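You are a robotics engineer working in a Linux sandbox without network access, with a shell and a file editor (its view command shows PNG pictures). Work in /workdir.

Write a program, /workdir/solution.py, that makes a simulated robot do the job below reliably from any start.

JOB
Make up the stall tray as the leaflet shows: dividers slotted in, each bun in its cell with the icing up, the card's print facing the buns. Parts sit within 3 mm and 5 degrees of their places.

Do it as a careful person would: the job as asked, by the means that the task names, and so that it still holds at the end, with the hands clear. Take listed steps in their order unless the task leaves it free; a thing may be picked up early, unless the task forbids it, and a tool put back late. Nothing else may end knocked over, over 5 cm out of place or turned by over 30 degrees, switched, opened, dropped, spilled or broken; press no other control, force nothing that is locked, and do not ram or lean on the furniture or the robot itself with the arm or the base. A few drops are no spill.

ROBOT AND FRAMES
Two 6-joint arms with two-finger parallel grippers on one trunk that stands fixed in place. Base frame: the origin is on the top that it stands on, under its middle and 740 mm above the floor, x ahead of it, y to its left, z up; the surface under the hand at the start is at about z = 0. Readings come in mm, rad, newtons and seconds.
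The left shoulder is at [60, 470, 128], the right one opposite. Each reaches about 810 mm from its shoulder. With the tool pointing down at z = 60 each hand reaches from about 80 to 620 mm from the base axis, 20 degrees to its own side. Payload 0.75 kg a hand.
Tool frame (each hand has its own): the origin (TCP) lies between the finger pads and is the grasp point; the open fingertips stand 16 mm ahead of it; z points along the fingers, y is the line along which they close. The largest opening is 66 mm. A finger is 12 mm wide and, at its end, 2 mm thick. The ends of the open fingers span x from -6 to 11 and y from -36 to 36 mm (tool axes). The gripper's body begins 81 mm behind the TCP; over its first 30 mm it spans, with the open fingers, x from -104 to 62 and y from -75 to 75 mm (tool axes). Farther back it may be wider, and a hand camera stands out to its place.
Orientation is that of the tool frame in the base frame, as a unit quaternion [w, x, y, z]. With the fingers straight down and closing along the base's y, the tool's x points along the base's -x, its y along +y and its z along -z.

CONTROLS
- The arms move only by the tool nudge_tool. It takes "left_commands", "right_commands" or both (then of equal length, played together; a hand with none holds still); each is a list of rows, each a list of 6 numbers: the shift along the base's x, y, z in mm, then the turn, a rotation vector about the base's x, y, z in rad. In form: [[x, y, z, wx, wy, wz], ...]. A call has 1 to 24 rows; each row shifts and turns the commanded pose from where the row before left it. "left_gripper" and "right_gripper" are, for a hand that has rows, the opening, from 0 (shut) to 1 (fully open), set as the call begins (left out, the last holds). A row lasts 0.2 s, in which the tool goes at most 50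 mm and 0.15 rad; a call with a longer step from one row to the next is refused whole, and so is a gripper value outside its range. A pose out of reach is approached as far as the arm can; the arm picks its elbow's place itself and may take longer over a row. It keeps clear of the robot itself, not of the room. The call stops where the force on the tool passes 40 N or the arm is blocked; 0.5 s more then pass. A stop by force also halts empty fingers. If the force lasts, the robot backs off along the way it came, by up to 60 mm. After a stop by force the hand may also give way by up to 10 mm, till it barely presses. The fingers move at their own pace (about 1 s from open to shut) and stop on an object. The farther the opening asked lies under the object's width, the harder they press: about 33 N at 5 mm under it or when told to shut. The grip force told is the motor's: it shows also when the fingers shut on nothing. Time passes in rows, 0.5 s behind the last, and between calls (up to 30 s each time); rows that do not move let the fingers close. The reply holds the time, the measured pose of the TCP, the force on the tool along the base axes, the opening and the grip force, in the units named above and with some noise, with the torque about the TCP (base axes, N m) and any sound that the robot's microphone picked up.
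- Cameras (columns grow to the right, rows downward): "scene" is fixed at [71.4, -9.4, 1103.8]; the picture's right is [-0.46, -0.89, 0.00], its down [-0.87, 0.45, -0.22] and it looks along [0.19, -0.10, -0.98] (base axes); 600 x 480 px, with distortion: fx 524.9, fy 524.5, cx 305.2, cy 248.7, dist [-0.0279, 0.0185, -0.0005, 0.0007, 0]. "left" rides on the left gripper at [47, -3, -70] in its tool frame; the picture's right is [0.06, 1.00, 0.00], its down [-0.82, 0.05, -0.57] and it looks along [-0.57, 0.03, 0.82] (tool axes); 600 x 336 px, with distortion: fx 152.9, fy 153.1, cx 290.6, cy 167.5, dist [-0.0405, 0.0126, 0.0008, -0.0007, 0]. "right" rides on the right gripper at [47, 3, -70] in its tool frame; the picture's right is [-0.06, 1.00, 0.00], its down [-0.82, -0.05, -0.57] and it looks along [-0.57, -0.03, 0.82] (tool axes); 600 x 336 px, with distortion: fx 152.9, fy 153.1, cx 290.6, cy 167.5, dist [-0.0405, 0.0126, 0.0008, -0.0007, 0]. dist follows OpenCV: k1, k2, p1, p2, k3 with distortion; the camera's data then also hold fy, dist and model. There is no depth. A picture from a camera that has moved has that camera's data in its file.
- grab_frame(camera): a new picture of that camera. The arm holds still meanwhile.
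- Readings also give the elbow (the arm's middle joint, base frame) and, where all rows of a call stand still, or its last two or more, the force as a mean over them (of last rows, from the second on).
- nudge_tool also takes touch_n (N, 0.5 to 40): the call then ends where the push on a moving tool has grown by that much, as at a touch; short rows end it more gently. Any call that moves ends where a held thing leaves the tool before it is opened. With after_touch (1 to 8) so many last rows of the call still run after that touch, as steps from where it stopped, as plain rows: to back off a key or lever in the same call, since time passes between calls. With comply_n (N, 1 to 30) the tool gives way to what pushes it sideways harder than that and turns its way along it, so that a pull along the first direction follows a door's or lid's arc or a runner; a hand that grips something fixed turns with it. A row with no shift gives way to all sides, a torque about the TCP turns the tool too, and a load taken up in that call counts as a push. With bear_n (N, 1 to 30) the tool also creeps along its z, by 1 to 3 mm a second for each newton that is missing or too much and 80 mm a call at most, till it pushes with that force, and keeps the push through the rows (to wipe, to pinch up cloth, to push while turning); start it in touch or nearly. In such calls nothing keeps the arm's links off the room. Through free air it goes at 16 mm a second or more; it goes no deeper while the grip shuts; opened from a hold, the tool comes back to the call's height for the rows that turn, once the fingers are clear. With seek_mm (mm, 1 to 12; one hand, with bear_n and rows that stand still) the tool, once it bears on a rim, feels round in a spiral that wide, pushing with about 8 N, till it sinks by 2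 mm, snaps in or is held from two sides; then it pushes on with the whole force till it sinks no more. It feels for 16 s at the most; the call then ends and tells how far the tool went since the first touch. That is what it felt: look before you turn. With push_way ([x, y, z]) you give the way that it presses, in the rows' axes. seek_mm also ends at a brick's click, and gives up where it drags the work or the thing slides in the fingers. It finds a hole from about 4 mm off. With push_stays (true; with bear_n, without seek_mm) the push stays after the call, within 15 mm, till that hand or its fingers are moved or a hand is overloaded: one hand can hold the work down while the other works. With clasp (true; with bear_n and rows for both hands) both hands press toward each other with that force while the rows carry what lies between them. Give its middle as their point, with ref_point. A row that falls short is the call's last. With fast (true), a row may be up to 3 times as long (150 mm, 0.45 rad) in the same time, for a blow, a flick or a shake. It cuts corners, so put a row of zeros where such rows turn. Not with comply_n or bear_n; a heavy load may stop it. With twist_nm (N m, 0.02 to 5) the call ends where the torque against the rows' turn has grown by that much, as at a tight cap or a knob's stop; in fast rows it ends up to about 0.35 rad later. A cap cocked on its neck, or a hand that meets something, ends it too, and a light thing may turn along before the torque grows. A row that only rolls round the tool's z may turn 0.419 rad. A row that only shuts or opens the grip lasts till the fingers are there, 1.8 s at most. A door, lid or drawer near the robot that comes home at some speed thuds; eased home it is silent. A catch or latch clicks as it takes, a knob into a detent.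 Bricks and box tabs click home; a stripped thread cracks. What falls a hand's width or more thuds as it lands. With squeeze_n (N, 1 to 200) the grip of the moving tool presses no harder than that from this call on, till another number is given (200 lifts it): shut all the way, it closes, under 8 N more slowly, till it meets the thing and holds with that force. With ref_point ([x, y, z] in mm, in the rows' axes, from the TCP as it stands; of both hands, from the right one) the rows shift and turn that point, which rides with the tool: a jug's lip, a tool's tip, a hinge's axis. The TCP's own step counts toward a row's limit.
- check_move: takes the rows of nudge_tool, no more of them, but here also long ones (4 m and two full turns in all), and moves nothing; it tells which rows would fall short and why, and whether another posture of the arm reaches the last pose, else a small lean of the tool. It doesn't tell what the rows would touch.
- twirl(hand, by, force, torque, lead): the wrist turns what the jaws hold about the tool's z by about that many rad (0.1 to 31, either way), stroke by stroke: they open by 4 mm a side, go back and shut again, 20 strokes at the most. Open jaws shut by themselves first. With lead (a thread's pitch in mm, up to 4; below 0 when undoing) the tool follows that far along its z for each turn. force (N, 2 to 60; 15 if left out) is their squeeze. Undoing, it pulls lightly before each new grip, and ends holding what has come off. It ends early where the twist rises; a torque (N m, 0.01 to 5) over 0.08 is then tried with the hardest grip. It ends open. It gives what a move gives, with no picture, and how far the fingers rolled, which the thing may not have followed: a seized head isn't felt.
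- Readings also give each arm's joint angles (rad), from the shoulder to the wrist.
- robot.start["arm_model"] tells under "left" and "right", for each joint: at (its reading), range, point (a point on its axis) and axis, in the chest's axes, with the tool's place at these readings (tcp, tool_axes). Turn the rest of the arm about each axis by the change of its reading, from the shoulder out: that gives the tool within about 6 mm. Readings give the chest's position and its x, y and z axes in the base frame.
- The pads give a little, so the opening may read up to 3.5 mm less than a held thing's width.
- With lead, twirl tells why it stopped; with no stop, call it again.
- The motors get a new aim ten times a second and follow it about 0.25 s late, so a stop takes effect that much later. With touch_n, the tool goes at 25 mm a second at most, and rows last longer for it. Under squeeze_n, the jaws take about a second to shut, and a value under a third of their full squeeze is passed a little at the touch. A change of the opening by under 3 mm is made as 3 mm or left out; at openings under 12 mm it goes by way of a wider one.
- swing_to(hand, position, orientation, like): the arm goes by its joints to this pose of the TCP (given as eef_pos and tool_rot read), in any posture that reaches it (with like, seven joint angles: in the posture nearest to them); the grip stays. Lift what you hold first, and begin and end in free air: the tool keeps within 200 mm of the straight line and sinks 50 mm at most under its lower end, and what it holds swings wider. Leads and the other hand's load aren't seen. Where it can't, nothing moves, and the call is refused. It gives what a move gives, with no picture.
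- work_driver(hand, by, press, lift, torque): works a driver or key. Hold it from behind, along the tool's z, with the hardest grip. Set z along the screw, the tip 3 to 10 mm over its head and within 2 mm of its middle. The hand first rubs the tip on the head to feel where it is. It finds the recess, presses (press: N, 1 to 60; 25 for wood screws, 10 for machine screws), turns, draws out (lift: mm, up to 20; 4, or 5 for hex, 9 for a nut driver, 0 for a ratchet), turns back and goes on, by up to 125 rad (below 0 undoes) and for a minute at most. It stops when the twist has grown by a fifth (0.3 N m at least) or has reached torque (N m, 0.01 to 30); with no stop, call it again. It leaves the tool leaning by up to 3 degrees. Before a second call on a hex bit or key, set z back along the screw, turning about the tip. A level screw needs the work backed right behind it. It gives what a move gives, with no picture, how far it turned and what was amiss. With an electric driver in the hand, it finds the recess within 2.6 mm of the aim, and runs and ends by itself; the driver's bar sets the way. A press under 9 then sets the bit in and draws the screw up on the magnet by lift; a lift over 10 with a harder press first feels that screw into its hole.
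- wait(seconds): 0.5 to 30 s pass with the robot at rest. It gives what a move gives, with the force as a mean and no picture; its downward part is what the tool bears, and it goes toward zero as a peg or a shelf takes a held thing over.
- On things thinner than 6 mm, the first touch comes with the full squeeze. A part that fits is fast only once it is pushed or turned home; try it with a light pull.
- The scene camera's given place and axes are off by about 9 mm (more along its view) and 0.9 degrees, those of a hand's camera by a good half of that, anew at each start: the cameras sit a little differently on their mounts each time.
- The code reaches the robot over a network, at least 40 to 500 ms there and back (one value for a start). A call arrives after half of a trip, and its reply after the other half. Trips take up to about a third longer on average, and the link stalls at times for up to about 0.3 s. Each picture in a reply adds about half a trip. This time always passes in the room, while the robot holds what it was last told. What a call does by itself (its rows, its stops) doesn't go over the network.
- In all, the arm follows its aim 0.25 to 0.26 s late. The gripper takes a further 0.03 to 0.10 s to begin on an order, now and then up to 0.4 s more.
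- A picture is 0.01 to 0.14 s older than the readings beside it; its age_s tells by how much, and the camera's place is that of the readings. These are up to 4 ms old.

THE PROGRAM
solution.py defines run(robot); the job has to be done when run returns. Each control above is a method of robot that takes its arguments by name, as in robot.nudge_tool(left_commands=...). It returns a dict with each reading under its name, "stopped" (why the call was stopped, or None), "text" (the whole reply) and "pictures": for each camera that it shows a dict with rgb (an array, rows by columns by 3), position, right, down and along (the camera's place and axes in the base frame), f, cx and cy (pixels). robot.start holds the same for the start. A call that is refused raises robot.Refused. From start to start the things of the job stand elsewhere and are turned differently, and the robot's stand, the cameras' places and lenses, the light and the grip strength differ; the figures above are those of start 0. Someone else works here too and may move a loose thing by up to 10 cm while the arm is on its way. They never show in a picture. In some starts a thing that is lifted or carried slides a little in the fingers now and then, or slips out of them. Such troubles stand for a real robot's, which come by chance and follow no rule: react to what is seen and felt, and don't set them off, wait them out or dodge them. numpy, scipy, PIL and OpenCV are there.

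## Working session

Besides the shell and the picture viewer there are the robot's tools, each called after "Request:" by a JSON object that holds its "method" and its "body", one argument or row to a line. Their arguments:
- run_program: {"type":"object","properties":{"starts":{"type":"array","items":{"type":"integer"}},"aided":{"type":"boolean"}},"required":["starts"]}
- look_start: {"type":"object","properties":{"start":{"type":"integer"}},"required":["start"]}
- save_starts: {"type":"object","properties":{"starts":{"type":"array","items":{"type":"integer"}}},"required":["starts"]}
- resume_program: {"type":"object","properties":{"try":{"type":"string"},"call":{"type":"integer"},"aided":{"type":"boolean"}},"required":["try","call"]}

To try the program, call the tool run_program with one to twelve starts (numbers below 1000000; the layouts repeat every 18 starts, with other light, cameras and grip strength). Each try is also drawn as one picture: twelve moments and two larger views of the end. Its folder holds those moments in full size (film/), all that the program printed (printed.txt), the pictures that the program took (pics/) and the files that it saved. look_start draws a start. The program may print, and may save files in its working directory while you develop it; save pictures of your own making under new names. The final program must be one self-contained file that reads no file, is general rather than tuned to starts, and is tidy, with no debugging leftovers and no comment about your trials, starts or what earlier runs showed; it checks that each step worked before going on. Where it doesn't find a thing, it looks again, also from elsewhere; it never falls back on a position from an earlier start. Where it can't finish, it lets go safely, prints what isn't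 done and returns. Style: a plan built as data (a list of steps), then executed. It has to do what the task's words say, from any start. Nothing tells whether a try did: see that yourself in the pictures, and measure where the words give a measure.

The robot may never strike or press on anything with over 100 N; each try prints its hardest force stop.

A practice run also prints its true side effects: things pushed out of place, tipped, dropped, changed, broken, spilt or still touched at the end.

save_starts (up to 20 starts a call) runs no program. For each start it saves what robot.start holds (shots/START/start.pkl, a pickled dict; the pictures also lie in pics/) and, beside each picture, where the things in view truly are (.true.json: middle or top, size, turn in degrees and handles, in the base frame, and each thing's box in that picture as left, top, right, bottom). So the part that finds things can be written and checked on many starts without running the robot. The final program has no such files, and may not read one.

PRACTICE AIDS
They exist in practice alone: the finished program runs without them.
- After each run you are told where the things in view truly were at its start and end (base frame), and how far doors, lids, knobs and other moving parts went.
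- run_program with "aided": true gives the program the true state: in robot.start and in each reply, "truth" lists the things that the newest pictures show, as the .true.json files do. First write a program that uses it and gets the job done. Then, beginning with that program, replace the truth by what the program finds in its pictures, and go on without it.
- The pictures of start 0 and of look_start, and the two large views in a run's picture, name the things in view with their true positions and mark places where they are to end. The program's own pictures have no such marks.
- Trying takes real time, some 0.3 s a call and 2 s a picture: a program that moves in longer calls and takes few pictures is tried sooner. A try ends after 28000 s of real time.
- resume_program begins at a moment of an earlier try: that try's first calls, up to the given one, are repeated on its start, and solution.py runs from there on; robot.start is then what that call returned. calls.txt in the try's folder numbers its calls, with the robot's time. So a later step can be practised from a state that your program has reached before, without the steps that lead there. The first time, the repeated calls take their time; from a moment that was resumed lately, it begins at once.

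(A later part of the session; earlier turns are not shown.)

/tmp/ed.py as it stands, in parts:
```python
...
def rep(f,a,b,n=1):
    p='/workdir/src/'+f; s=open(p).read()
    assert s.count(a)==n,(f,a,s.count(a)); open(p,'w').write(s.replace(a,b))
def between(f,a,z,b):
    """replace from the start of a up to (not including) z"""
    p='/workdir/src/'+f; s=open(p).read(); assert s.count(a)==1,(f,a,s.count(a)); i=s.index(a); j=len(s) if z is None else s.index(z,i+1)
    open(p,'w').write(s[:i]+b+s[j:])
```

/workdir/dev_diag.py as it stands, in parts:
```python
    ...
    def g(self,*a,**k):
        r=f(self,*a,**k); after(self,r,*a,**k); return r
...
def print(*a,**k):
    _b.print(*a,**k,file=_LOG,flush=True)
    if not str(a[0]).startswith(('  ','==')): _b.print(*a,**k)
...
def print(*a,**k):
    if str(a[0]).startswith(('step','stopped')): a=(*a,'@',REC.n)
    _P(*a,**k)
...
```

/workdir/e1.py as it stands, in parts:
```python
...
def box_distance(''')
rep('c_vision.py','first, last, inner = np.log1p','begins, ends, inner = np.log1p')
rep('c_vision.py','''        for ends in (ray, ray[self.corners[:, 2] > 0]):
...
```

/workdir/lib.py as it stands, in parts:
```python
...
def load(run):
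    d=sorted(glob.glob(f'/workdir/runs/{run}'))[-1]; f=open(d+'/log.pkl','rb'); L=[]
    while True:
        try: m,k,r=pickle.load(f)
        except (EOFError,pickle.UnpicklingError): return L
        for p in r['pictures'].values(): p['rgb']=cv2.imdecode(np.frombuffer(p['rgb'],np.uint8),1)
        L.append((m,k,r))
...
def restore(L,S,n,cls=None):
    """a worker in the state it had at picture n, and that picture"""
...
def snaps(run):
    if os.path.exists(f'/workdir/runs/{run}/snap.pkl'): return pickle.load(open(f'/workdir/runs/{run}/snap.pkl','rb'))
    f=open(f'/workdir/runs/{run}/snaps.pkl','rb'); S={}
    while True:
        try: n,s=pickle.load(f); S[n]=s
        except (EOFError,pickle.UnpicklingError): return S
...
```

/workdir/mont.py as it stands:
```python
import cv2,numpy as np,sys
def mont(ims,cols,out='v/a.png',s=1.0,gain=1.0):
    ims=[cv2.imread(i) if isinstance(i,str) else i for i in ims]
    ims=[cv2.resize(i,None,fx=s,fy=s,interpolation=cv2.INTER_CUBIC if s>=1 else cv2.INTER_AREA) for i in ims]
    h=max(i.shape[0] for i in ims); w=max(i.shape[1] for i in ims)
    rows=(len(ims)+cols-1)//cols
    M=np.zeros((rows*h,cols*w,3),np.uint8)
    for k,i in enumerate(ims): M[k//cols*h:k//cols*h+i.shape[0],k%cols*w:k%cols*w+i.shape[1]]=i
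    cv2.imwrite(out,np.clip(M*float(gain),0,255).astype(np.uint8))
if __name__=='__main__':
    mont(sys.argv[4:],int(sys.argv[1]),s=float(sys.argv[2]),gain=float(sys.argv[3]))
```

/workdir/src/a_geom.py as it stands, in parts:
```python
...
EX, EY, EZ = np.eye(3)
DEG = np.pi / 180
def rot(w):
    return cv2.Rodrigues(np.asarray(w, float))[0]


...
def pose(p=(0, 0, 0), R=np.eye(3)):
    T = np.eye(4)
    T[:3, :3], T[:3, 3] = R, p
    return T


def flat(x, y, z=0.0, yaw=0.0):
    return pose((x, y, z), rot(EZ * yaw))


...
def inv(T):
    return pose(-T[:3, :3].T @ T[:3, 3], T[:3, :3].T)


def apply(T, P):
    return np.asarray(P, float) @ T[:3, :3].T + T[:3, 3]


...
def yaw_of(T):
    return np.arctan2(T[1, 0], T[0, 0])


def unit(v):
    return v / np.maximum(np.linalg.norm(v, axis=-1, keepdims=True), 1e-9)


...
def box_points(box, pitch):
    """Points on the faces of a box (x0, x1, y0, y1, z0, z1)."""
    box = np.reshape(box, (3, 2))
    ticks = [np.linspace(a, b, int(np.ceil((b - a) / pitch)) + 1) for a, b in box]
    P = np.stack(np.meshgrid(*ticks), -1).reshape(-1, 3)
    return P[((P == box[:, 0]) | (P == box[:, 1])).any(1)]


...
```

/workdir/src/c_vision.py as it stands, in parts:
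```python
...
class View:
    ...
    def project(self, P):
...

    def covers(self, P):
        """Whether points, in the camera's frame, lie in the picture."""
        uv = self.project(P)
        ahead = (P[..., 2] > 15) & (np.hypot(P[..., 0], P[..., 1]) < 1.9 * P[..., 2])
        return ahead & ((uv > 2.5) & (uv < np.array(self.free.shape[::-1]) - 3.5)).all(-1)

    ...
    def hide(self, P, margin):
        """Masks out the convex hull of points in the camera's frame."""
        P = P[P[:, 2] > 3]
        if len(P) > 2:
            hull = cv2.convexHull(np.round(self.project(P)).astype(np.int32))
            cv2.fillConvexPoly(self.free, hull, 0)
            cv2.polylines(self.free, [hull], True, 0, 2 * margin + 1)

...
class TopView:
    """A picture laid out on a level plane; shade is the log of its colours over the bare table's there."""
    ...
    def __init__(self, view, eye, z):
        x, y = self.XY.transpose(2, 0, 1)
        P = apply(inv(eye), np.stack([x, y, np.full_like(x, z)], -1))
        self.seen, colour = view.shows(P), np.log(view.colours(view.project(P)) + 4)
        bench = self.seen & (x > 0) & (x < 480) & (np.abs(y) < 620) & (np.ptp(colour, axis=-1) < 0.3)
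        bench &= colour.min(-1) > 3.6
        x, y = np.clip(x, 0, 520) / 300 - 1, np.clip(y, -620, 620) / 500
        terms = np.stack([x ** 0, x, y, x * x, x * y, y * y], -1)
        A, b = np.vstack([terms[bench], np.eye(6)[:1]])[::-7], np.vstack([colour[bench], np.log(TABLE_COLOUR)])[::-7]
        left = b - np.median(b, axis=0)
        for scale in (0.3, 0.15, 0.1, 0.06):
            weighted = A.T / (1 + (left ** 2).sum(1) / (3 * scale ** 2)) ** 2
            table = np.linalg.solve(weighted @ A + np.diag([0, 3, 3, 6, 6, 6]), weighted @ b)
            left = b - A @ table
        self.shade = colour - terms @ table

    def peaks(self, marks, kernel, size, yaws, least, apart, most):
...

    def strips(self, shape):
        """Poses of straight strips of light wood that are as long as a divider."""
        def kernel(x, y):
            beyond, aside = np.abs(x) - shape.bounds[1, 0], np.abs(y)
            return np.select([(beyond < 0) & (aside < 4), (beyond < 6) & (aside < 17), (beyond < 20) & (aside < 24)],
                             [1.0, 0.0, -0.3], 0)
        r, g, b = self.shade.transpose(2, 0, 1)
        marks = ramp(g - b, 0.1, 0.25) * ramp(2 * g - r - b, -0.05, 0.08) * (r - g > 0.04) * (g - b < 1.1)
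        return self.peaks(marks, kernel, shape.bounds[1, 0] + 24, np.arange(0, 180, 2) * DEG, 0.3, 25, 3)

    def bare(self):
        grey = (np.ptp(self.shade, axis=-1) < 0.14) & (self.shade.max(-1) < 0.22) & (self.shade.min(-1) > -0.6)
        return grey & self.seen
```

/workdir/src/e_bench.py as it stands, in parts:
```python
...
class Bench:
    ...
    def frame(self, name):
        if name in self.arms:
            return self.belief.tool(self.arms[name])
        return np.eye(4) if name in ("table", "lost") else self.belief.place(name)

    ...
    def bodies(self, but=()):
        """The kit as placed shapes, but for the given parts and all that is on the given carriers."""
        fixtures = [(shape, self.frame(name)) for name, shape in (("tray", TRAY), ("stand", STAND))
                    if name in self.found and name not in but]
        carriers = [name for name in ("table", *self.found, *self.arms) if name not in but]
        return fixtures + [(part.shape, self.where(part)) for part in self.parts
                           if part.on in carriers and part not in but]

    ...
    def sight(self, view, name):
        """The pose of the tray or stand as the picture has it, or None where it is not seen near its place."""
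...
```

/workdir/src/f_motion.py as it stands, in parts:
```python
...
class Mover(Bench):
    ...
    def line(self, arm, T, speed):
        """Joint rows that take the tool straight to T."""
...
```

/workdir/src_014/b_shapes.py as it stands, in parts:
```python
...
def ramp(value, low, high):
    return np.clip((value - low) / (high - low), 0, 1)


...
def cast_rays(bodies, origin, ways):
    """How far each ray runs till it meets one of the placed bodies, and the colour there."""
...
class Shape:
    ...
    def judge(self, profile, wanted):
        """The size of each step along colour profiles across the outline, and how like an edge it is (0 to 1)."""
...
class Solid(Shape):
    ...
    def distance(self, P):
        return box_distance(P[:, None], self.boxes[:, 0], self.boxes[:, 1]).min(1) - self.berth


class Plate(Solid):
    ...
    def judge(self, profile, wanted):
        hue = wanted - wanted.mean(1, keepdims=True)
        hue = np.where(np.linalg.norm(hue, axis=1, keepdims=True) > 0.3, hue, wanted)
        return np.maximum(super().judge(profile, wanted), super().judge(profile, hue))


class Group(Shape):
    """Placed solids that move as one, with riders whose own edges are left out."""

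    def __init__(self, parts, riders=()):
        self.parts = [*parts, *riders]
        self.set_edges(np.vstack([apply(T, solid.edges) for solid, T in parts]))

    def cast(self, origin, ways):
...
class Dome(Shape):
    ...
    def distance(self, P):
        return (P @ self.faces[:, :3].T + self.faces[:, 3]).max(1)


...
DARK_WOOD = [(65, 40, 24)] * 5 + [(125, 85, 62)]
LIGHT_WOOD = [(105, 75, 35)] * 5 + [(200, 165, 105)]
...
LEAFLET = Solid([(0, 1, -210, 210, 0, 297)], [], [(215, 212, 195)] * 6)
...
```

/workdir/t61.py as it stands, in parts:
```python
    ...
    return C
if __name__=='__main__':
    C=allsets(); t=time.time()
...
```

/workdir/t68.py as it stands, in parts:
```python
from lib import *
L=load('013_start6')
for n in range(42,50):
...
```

```bash
cd /workdir && cat > t69.py <<'E'
"""colour statistics of light wood, dark wood and table, relative to the table's tint"""
from lib import *
out=[]
for run in sys.argv[2:]:
    L=load(run); S=snaps(run); ns=[n for n in sorted(S) if S[n]['caller'] in('survey','overlook','look_aslant') and n>11 and not any(p[1] in('lost','left','right') and 'bun' not in p[0] for p in S[n]['parts'])]
    ns=ns[:8]+[n for n in sorted(S) if S[n]['caller']=='grasp_plate'][::4][:3]
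    for n in ns:
        b,v=restore(L,S,n)
        for k in('tray','stand'): b.sight(v,k)
        eye=b.belief.eye(v); h,w=v.free.shape; uv=np.stack(np.meshgrid(np.arange(0,w,2.),np.arange(0,h,2.)),-1)
        xy=cv2.undistortPoints(uv.reshape(-1,1,2),np.array([[v.focal[0],0,v.centre[0]],[0,v.focal[1],v.centre[1]],[0,0,1]]),v.dist)[:,0]
        ways=np.c_[xy,np.ones(len(xy))]@eye[:3,:3].T
        t,c=cast_rays(b.bodies(),eye[:3,3],ways); g=eye[:3,3]+ways*(-eye[2,3]/np.minimum(ways[:,2:],-1e-6))
        lab=np.full(len(t),-1)
        for i,col in enumerate([LIGHT_WOOD[5],LIGHT_WOOD[0],DARK_WOOD[5],DARK_WOOD[0]]): lab[(c==col).all(1)]=i
        lab[np.isinf(t)&(g[:,0]>100)&(g[:,0]<500)&(np.abs(g[:,1])<400)]=4
        lab=lab.reshape(uv.shape[:2]); lab[v.free[::2,::2]==0]=-1
        lg=np.log(cv2.GaussianBlur(v.image,(0,0),.7)[::2,::2]+4); tab=np.median(lg[lab==4],0) if (lab==4).sum()>200 else None
        if tab is None: continue
        core=ndimage.minimum_filter(lab,2)==ndimage.maximum_filter(lab,2)
        for i in range(5):
            x=(lg-tab)[(lab==i)&core]
            if len(x)>20: out.append((run,n,v.camera,i,x[np.random.default_rng(0).integers(len(x),size=300)]))
pickle.dump(out,open(sys.argv[1],'wb'))
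E
(python3 t69.py c1.pkl 014_start11 014_start3 014_start4 014_start6 013_start14 & python3 t69.py c2.pkl 014_start12 014_start13 014_start15 014_start16 013_start7; wait)
cat > t70.py <<'E'
from lib import *
O=pickle.load(open('c1.pkl','rb'))+pickle.load(open('c2.pkl','rb')); ims=[]
for cam in('scene','hand'):
    im=np.zeros((600,700,3),np.uint8)
    for i,c in ((4,(128,128,128)),(2,(0,0,255)),(3,(255,0,255)),(0,(0,255,0)),(1,(255,255,0))):
        X=np.vstack([o[4] for o in O if o[3]==i and (o[2]=='scene')==(cam=='scene')] or [np.zeros((1,3))]); r,g,b=X.T
        print(cam,i,len(X),'r-g',np.percentile(r-g,[3,50,97]),'g-b',np.percentile(g-b,[3,50,97]),'2g-r-b',np.percentile(2*g-r-b,[3,10,50,90,97]),'g',np.percentile(g,[3,50,97]))
        for x,y in list(zip(r-g,g-b))[::max(len(X)//4000,1)]: cv2.circle(im,(int(100+x*700),int(500-y*500)),0,c)
    for k in range(8): cv2.line(im,(100+70*k,495),(100+70*k,505),(255,255,255)); cv2.line(im,(95,500-50*k),(105,500-50*k),(255,255,255))
    ims.append(im)
mont(ims,2)
E
python3 t70.py
```

```text
scene 4 1200 r-g [-0.02 -0.    0.02] g-b [-0.02 -0.    0.02] 2g-r-b [-0.03 -0.02 -0.    0.02  0.03] g [-0.24  0.01  0.23]
scene 2 1200 r-g [0.19 0.28 0.34] g-b [0.07 0.14 0.23] 2g-r-b [-0.18 -0.16 -0.14 -0.1  -0.05] g [-0.69 -0.3  -0.05]
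scene 3 1 r-g [0. 0. 0.] g-b [0. 0. 0.] 2g-r-b [0. 0. 0. 0. 0.] g [0. 0. 0.]
scene 0 1 r-g [0. 0. 0.] g-b [0. 0. 0.] 2g-r-b [0. 0. 0. 0. 0.] g [0. 0. 0.]
scene 1 1 r-g [0. 0. 0.] g-b [0. 0. 0.] 2g-r-b [0. 0. 0. 0. 0.] g [0. 0. 0.]
hand 4 28500 r-g [-0.02 -0.    0.03] g-b [-0.02 -0.    0.02] 2g-r-b [-0.03 -0.02 -0.    0.02  0.03] g [-0.5   0.    0.24]
hand 2 28500 r-g [0.18 0.33 0.41] g-b [0.04 0.21 0.35] 2g-r-b [-0.17 -0.16 -0.12 -0.06 -0.02] g [-1.45 -0.59 -0.15]
hand 3 28500 r-g [0.18 0.44 0.67] g-b [0.08 0.36 0.71] 2g-r-b [-0.3  -0.14 -0.06  0.04  0.13] g [-2.31 -1.32 -0.58]
hand 0 25200 r-g [0.19 0.22 0.3 ] g-b [0.21 0.29 0.4 ] 2g-r-b [0.   0.03 0.07 0.11 0.13] g [-0.69  0.01  0.51]
hand 1 28200 r-g [0.23 0.31 0.5 ] g-b [0.3  0.45 0.77] 2g-r-b [0.02 0.07 0.14 0.24 0.32] g [-1.67 -0.87 -0.2 ]
```

View /workdir/v/a.png

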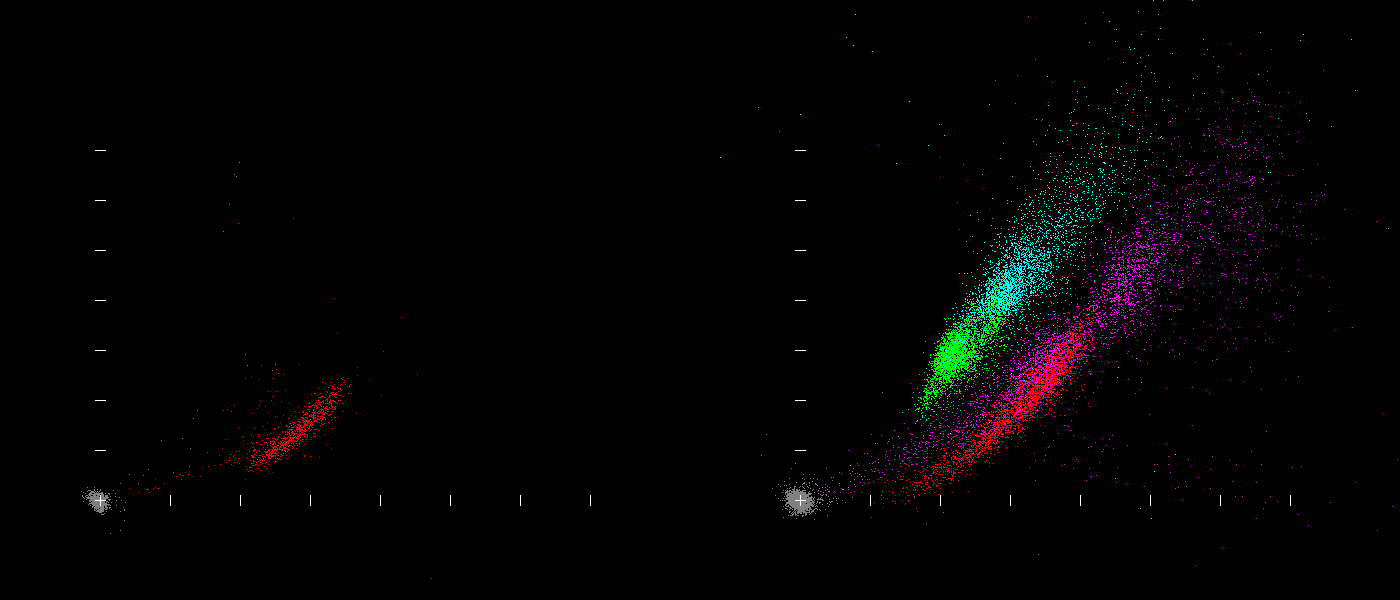

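```bash
cd /workdir && cp -r src src_015 && python3 - <<'E'
from ed import *
between('c_vision.py','''    def strips(self, shape):''','''    def bare(self):''','')
rep('c_vision.py','''        self.shade = colour - terms @ table
''','''        self.shade, self.cast = colour - terms @ table, table[0]
''')
rep('c_vision.py','''    def covers(self, P):''','''    def rays(self, uv):
        return np.c_[cv2.undistortPoints(((uv - self.centre) / self.focal)[:, None], np.eye(3), self.dist)[:, 0],
                     np.ones(len(uv))]

    def covers(self, P):''')
open('src/c_vision.py','a').write('''

class Trace:
    """Where a picture shows light wood (1) or something else (-1), leaving out (0) what its mask hides.

    ground are the placed bodies that may stand in front of a divider."""

    def __init__(self, view, eye, ground):
        self.view, self.eye = view, eye
        shade = np.log(cv2.GaussianBlur(view.image, (0, 0), 0.7) + 4) - TopView(view, eye, 0).cast
        red, yellow = -np.diff(shade).transpose(2, 0, 1)
        wood = ramp(yellow - 1.55 * red, -0.24, -0.12) * ramp(yellow, 0.1, 0.2) * (red > 0.08) * (yellow < 1.1)
        v, u = np.indices(wood.shape)[:, ::2, ::2]
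        rays = view.rays(np.c_[u.ravel(), v.ravel()]) @ eye[:3, :3].T
        depth = np.minimum(cast_rays(ground, eye[:3, 3], rays)[0], eye[2, 3] / np.maximum(-rays[:, 2], 0.05))
        self.marks, self.depth = np.float32((2 * wood - 1) * view.free), np.float32(depth.reshape(u.shape))
        self.spots = (eye[:3, 3] + rays * depth[:, None])[self.marks[v, u].ravel() > 0.5]

    def match(self, poses, points, areas):
        """For each pose of a surface: its area as seen, weighted by the marks, and unweighted."""
        T = inv(self.eye) @ poses
        P, normals = points @ T[:, :3, :3].transpose(0, 2, 1) + T[:, None, :3, 3], areas @ T[:, :3, :3].transpose(0, 2, 1)
        uv, size = np.float32(self.view.project(P)), np.maximum(-(normals * unit(P)).sum(-1), 0)
        shown = P[..., 2] < cv2.remap(self.depth, uv / 2, None, cv2.INTER_LINEAR) + 2
        return np.array([(size * shown * cv2.remap(self.marks, uv, None, cv2.INTER_LINEAR)).sum(1), size.sum(1)])


def follow_traces(traces, shape, near, dice):
    """The pose of a divider, not far from the point near, that best explains the traces; and its share in each."""
    def best(poses, count, skip):
        merit = sum(trace.match(poses, points[::skip], areas[::skip])[0] for trace in traces)
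        return poses[np.argsort(-merit)[:count]]

    def scattered(count, *sigmas):
        moves, poses = dice.normal(size=(count, 6)) * sigmas, np.tile(np.eye(4), (count, 1, 1))
        poses[:, :3, :3], poses[:, :3, 3] = spatial.transform.Rotation.from_rotvec(moves[:, 3:]).as_matrix(), moves[:, :3]
        return poses

    def refined(T, sizes, skip):
        for size in sizes:
            steps = scattered(40, *size * np.array([10, 3, 3, 0.3, 0.05, 0.05]))
            T = best(T @ np.vstack([np.eye(4)[None], steps]), 1, skip)[0]
        return T

    middle = shape.bounds.mean(0)
    points, areas = shape.surface()
    points = points - middle
    spots = np.vstack([near, *(trace.spots for trace in traces)])
    spots = dice.choice(spots[np.linalg.norm(spots - near, axis=1) < 280], 4000)
    seeds = np.array([flat(x, y, z + dice.uniform(3, 30), dice.uniform(0, np.pi)) for x, y, z in spots])
    seeds = best(seeds @ scattered(len(seeds), 20, 0, 0, 0, 0.15, 0) @ scattered(len(seeds), 0, 0, 0, 1.2, 0, 0), 12, 9)
    T = best(np.array([refined(T, np.geomspace(1.5, 0.3, 20), 5) for T in seeds]), 1, 1)[0]
    T = best(np.array([refined(T @ pose(R=rot(EX * turn)), np.geomspace(0.6, 0.08, 25), 1)
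                       for turn in np.arange(4) * np.pi / 2]), 1, 1)
    return T[0] @ pose(-middle), [np.divide(*trace.match(T, points, areas))[0] for trace in traces]
''')
rep('b_shapes.py','''        return np.maximum(super().judge(profile, wanted), super().judge(profile, hue))
''','''        return np.maximum(super().judge(profile, wanted), super().judge(profile, hue))

    def surface(self):
        """Points on the faces and long edges, and the outward normals there, each as long as its area."""
        (_, half, height), x = self.bounds[1], np.arange(self.bounds[0, 0] + 2, self.bounds[1, 0], 4)
        section = [(s * half, z * height, s * height / 5, 0) for s in (1, -1) for z in np.arange(0.1, 1, 0.2)]
        section += [(s * half / 2, z * height, 0, (2 * z - 1) * half) for s in (1, -1) for z in (0, 1)]
        rows = np.array([(along, y, z, 0, 4 * dy, 4 * dz) for along in x for y, z, dy, dz in section])
        return np.hsplit(rows[self.distance(rows[:, :3]) < 0.1], 2)
''')
E
cat > t71.py <<'E'
from lib import *
CASES=[('015_start0',52,3),('015_start17',26,0),('015_start17',91,4),('015_start17',213,3),('015_start1',160,2),('015_start2',24,0),('015_start2',92,4),('015_start2',146,3),('013_start6',47,0),('015_start1',22,0)]
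def traces_of(L,S,ns,k):
    out=[]
    for n in ns:
        b,v=restore(L,S,n); lost=[p for p in b.parts if p.on in('lost','table') and 'divider' in p.name]
        for name in('tray','stand'): b.sight(v,name)
        eye=b.belief.eye(v); part=lost[0]; part.on='lost'
        for shape,T in [(LEAFLET,T) for T in b.leaflets]+b.bodies(b.arms)[2:]: v.hide(apply(inv(eye)@T,box_points(shape.bounds.T,30)),1)
        out.append(Trace(v,eye,b.bodies()[:2]))
    return out,part,b
if __name__=='__main__':
  ims=[]
  for i in map(int,sys.argv[1:]):
    run,n0,k=CASES[i]; L=load(run); S=snaps(run); ns=[n for n in sorted(S) if n>n0][:4]; ns=ns[:next((j for j,n in enumerate(ns) if S[n]['caller'] not in('survey','overlook')),4)]
    t=time.time(); tr,part,b=traces_of(L,S,ns,k); t1=time.time()-t; near=restore(L,S,ns[0])[0].parts[b.parts.index(part)].at[:3,3]*[1,1,0]
    true=[(x['centre'],x['yaw'],x['tilt']) for x in S[ns[0]]['truth'] if x['name']==part.name and np.linalg.norm(x['centre'][:2]-near[:2])<60]
    tray=[x for x in S[ns[0]]['truth'] if 'tray' in x['name']][0]; X=flat(*tray['centre'][:2],0,tray['yaw']*DEG)@flat(0,-8.1)@inv(b.frame('tray'))
    print(run,ns,true,'%.1fs'%t1)
    for m in range(2,len(tr)+1):
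        t=time.time(); T,sh=follow_traces(tr[:m],part.shape,near,np.random.default_rng(m)); Y=X@T
        print('  ',m,apply(Y,part.shape.bounds.mean(0)).round(),'yaw %.0f pitch %.0f tilt %.0f'%(yaw_of(Y)/DEG,np.degrees(np.arcsin(Y[2,0])),np.degrees(np.arccos(Y[2,2]))),np.round(sh,2),'%.1fs'%(time.time()-t))
    for x in tr[:3]:
        im=np.clip(x.view.image[...,::-1]*1.2,0,255); im[x.marks>.3,0]=255; im[x.marks==0]*=.5; im=im.astype(np.uint8); uv=x.view.project(apply(inv(x.eye)@T,part.shape.points))
        c=np.clip(uv.mean(0),(100,80),np.array(im.shape[1::-1])-(100,80)).astype(int); im=cv2.resize(im,None,fx=2,fy=2)
        for p in uv[::3]*2+.5: cv2.circle(im,(int(p[0]),int(p[1])),0,(0,255,255))
        ims.append(im[2*c[1]-160:2*c[1]+160,2*c[0]-200:2*c[0]+200])
    ims+=[ims[-1]*0]*(-len(ims)%3)
  mont(ims,3); os.rename('v/a.png','v/b%s.png'%sys.argv[1])
E
(python3 t71.py 0 1 2 3 4 > o1.txt 2>&1 & sleep 8; python3 t71.py 5 6 7 8 9 > o2.txt 2>&1; wait); cat o1.txt o2.txt
```

```text
015_start0 [57, 59, 61] [([325.0, 40.0, 31.0], 36.0, 90)] 4.2s
   2 [324.  38.  27.] yaw 35 pitch 3 tilt 67 [0.82 0.64] 0.6s
   3 [325.  38.  27.] yaw 37 pitch 5 tilt 66 [0.8  0.65 0.72] 0.8s
015_start17 [31, 33] [([377.0, 13.0, 17.0], 91.0, 0)] 2.1s
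   2 [381.   8.   5.] yaw 91 pitch -0 tilt 61 [0.6  0.67] 1.1s
015_start17 [97, 99, 101] [([327.0, 308.0, 17.0], -2.0, 0), ([326.0, 276.0, 16.0], 1.0, 90)] 2.9s
   2 [324. 276.  13.] yaw 2 pitch 3 tilt 93 [0.97 0.97] 0.6s
   3 [324. 276.  13.] yaw -178 pitch -3 tilt 88 [0.97 0.97 0.99] 0.9s
015_start17 [219, 221, 223, 225] [([336.0, 328.0, 17.0], 0.0, 0), ([337.0, 254.0, 16.0], -4.0, 90)] 3.6s
   2 [330. 262.  29.] yaw 175 pitch 1 tilt 107 [0.96 0.94] 0.6s
   3 [334. 260.  23.] yaw 175 pitch 0 tilt 108 [0.9  0.97 0.95] 0.8s
   4 [335. 257.  16.] yaw 176 pitch -3 tilt 110 [0.81 0.97 0.95 0.97] 1.1s
015_start1 [165, 167, 169, 171] [([277.0, 40.0, 36.0], -101.0, 31)] 3.2s
   2 [278.  41.  32.] yaw 79 pitch -1 tilt 99 [0.81 0.8 ] 0.6s
   3 [279.  40.  28.] yaw 77 pitch -6 tilt 122 [0.79 0.8  0.83] 0.8s
   4 [279.  40.  29.] yaw 78 pitch -4 tilt 118 [0.8  0.8  0.83 0.66] 1.1s
015_start2 [29, 31] [([341.0, 38.0, 29.0], 83.0, 5)] 1.9s
   2 [347.  34.  16.] yaw 82 pitch 4 tilt 68 [0.88 0.73] 1.0s
015_start2 [98, 100] [([320.0, 85.0, 30.0], 2.0, 8)] 1.9s
   2 [327.  77.  15.] yaw 4 pitch 9 tilt 109 [0.45 0.77] 0.6s
015_start2 [152, 154, 156, 158] [([319.0, 302.0, 17.0], 3.0, 0), ([312.0, 248.0, 16.0], -33.0, 90)] 4.0s
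   2 [310. 248.  12.] yaw 149 pitch -3 tilt 87 [-0.    0.96] 0.6s
   3 [311. 248.  12.] yaw 148 pitch -2 tilt 98 [-0.    0.97  0.98] 0.8s
   4 [310. 248.  12.] yaw 148 pitch -3 tilt 88 [-0.    0.97  0.97  0.95] 1.1s
Traceback (most recent call last):
  File "/workdir/t71.py", line 16, in <module>
    t=time.time(); tr,part,b=traces_of(L,S,ns,k); t1=time.time()-t; near=restore(L,S,ns[0])[0].parts[b.parts.index(part)].at[:3,3]*[1,1,0]
                             ~~~~~~~~~^^^^^^^^^^
  File "/workdir/t71.py", line 11, in traces_of
    return out,part,b
               ^^^^
UnboundLocalError: cannot access local variable 'part' where it is not associated with a value
```

```bash
cd /workdir && ls && wc -l src/*.py && cat build.sh
```

```text
__pycache__
build.sh
buns1.pkl
buns2.pkl
buns3.pkl
bunset.py
c1.pkl
c2.pkl
calls.py
dev_diag.py
dev_drop.py
dev_ins.py
dev_survey.py
devlog.py
e1.py
ed.py
exp.py
fing0.pkl
fing1.pkl
fing2.pkl
fing3.pkl
fit005.pkl
inhand.pkl
inhand2.pkl
kin.py
lib.py
mont.py
moves.py
names.py
o1.txt
o2.txt
pics
pl2.pkl
pl3.pkl
pl4.pkl
plateset.py
rep.py
runs
shots
show.py
slips.py
solution.py
src
src_012
src_013
src_014
src_015
start0
strip.py
surv.pkl
t1.py
t10.py
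t11.py
t12.py
t13.py
t14.py
t15.py
t16.py
t17.py
t18.py
t19.py
t2.py
t20.py
t21.py
t22.py
t23.py
t24.py
t25.py
t26.py
t27.py
t28.py
t29.py
t3.py
t30.py
t31.py
t32.py
t33.py
t34.py
t35.py
t36.py
t37.py
t38.py
t39.py
t4.py
t40.py
t41.py
t42.py
t43.py
t44.py
t45.py
t46.py
t47.py
t48.py
t49.py
t5.py
t50.py
t51.py
t52.py
t53.py
t54.py
t55.py
t6.py
t60.py
t61.py
t62.py
t63.py
t64.py
t65.py
t66.py
t67.py
t68.py
t69.py
t7.py
t70.py
t71.py
t8.py
t9.py
v
vis0.py
   108 src/a_geom.py
   271 src/b_shapes.py
   305 src/c_vision.py
   205 src/d_arm.py
   251 src/e_bench.py
   196 src/f_motion.py
   432 src/g_plates.py
   182 src/h_buns.py
   137 src/i_job.py
  2087 total
#!/bin/bash
# ./build.sh            -> final solution.py
# ./build.sh dev FILE.. -> solution.py with dev logging and FILEs appended
cd /workdir
cat src/*.py > solution.py
if [ "$1" = dev ]; then shift; cat "$@" devlog.py >> solution.py; fi
python3 -m py_compile solution.py && wc -l solution.py
```

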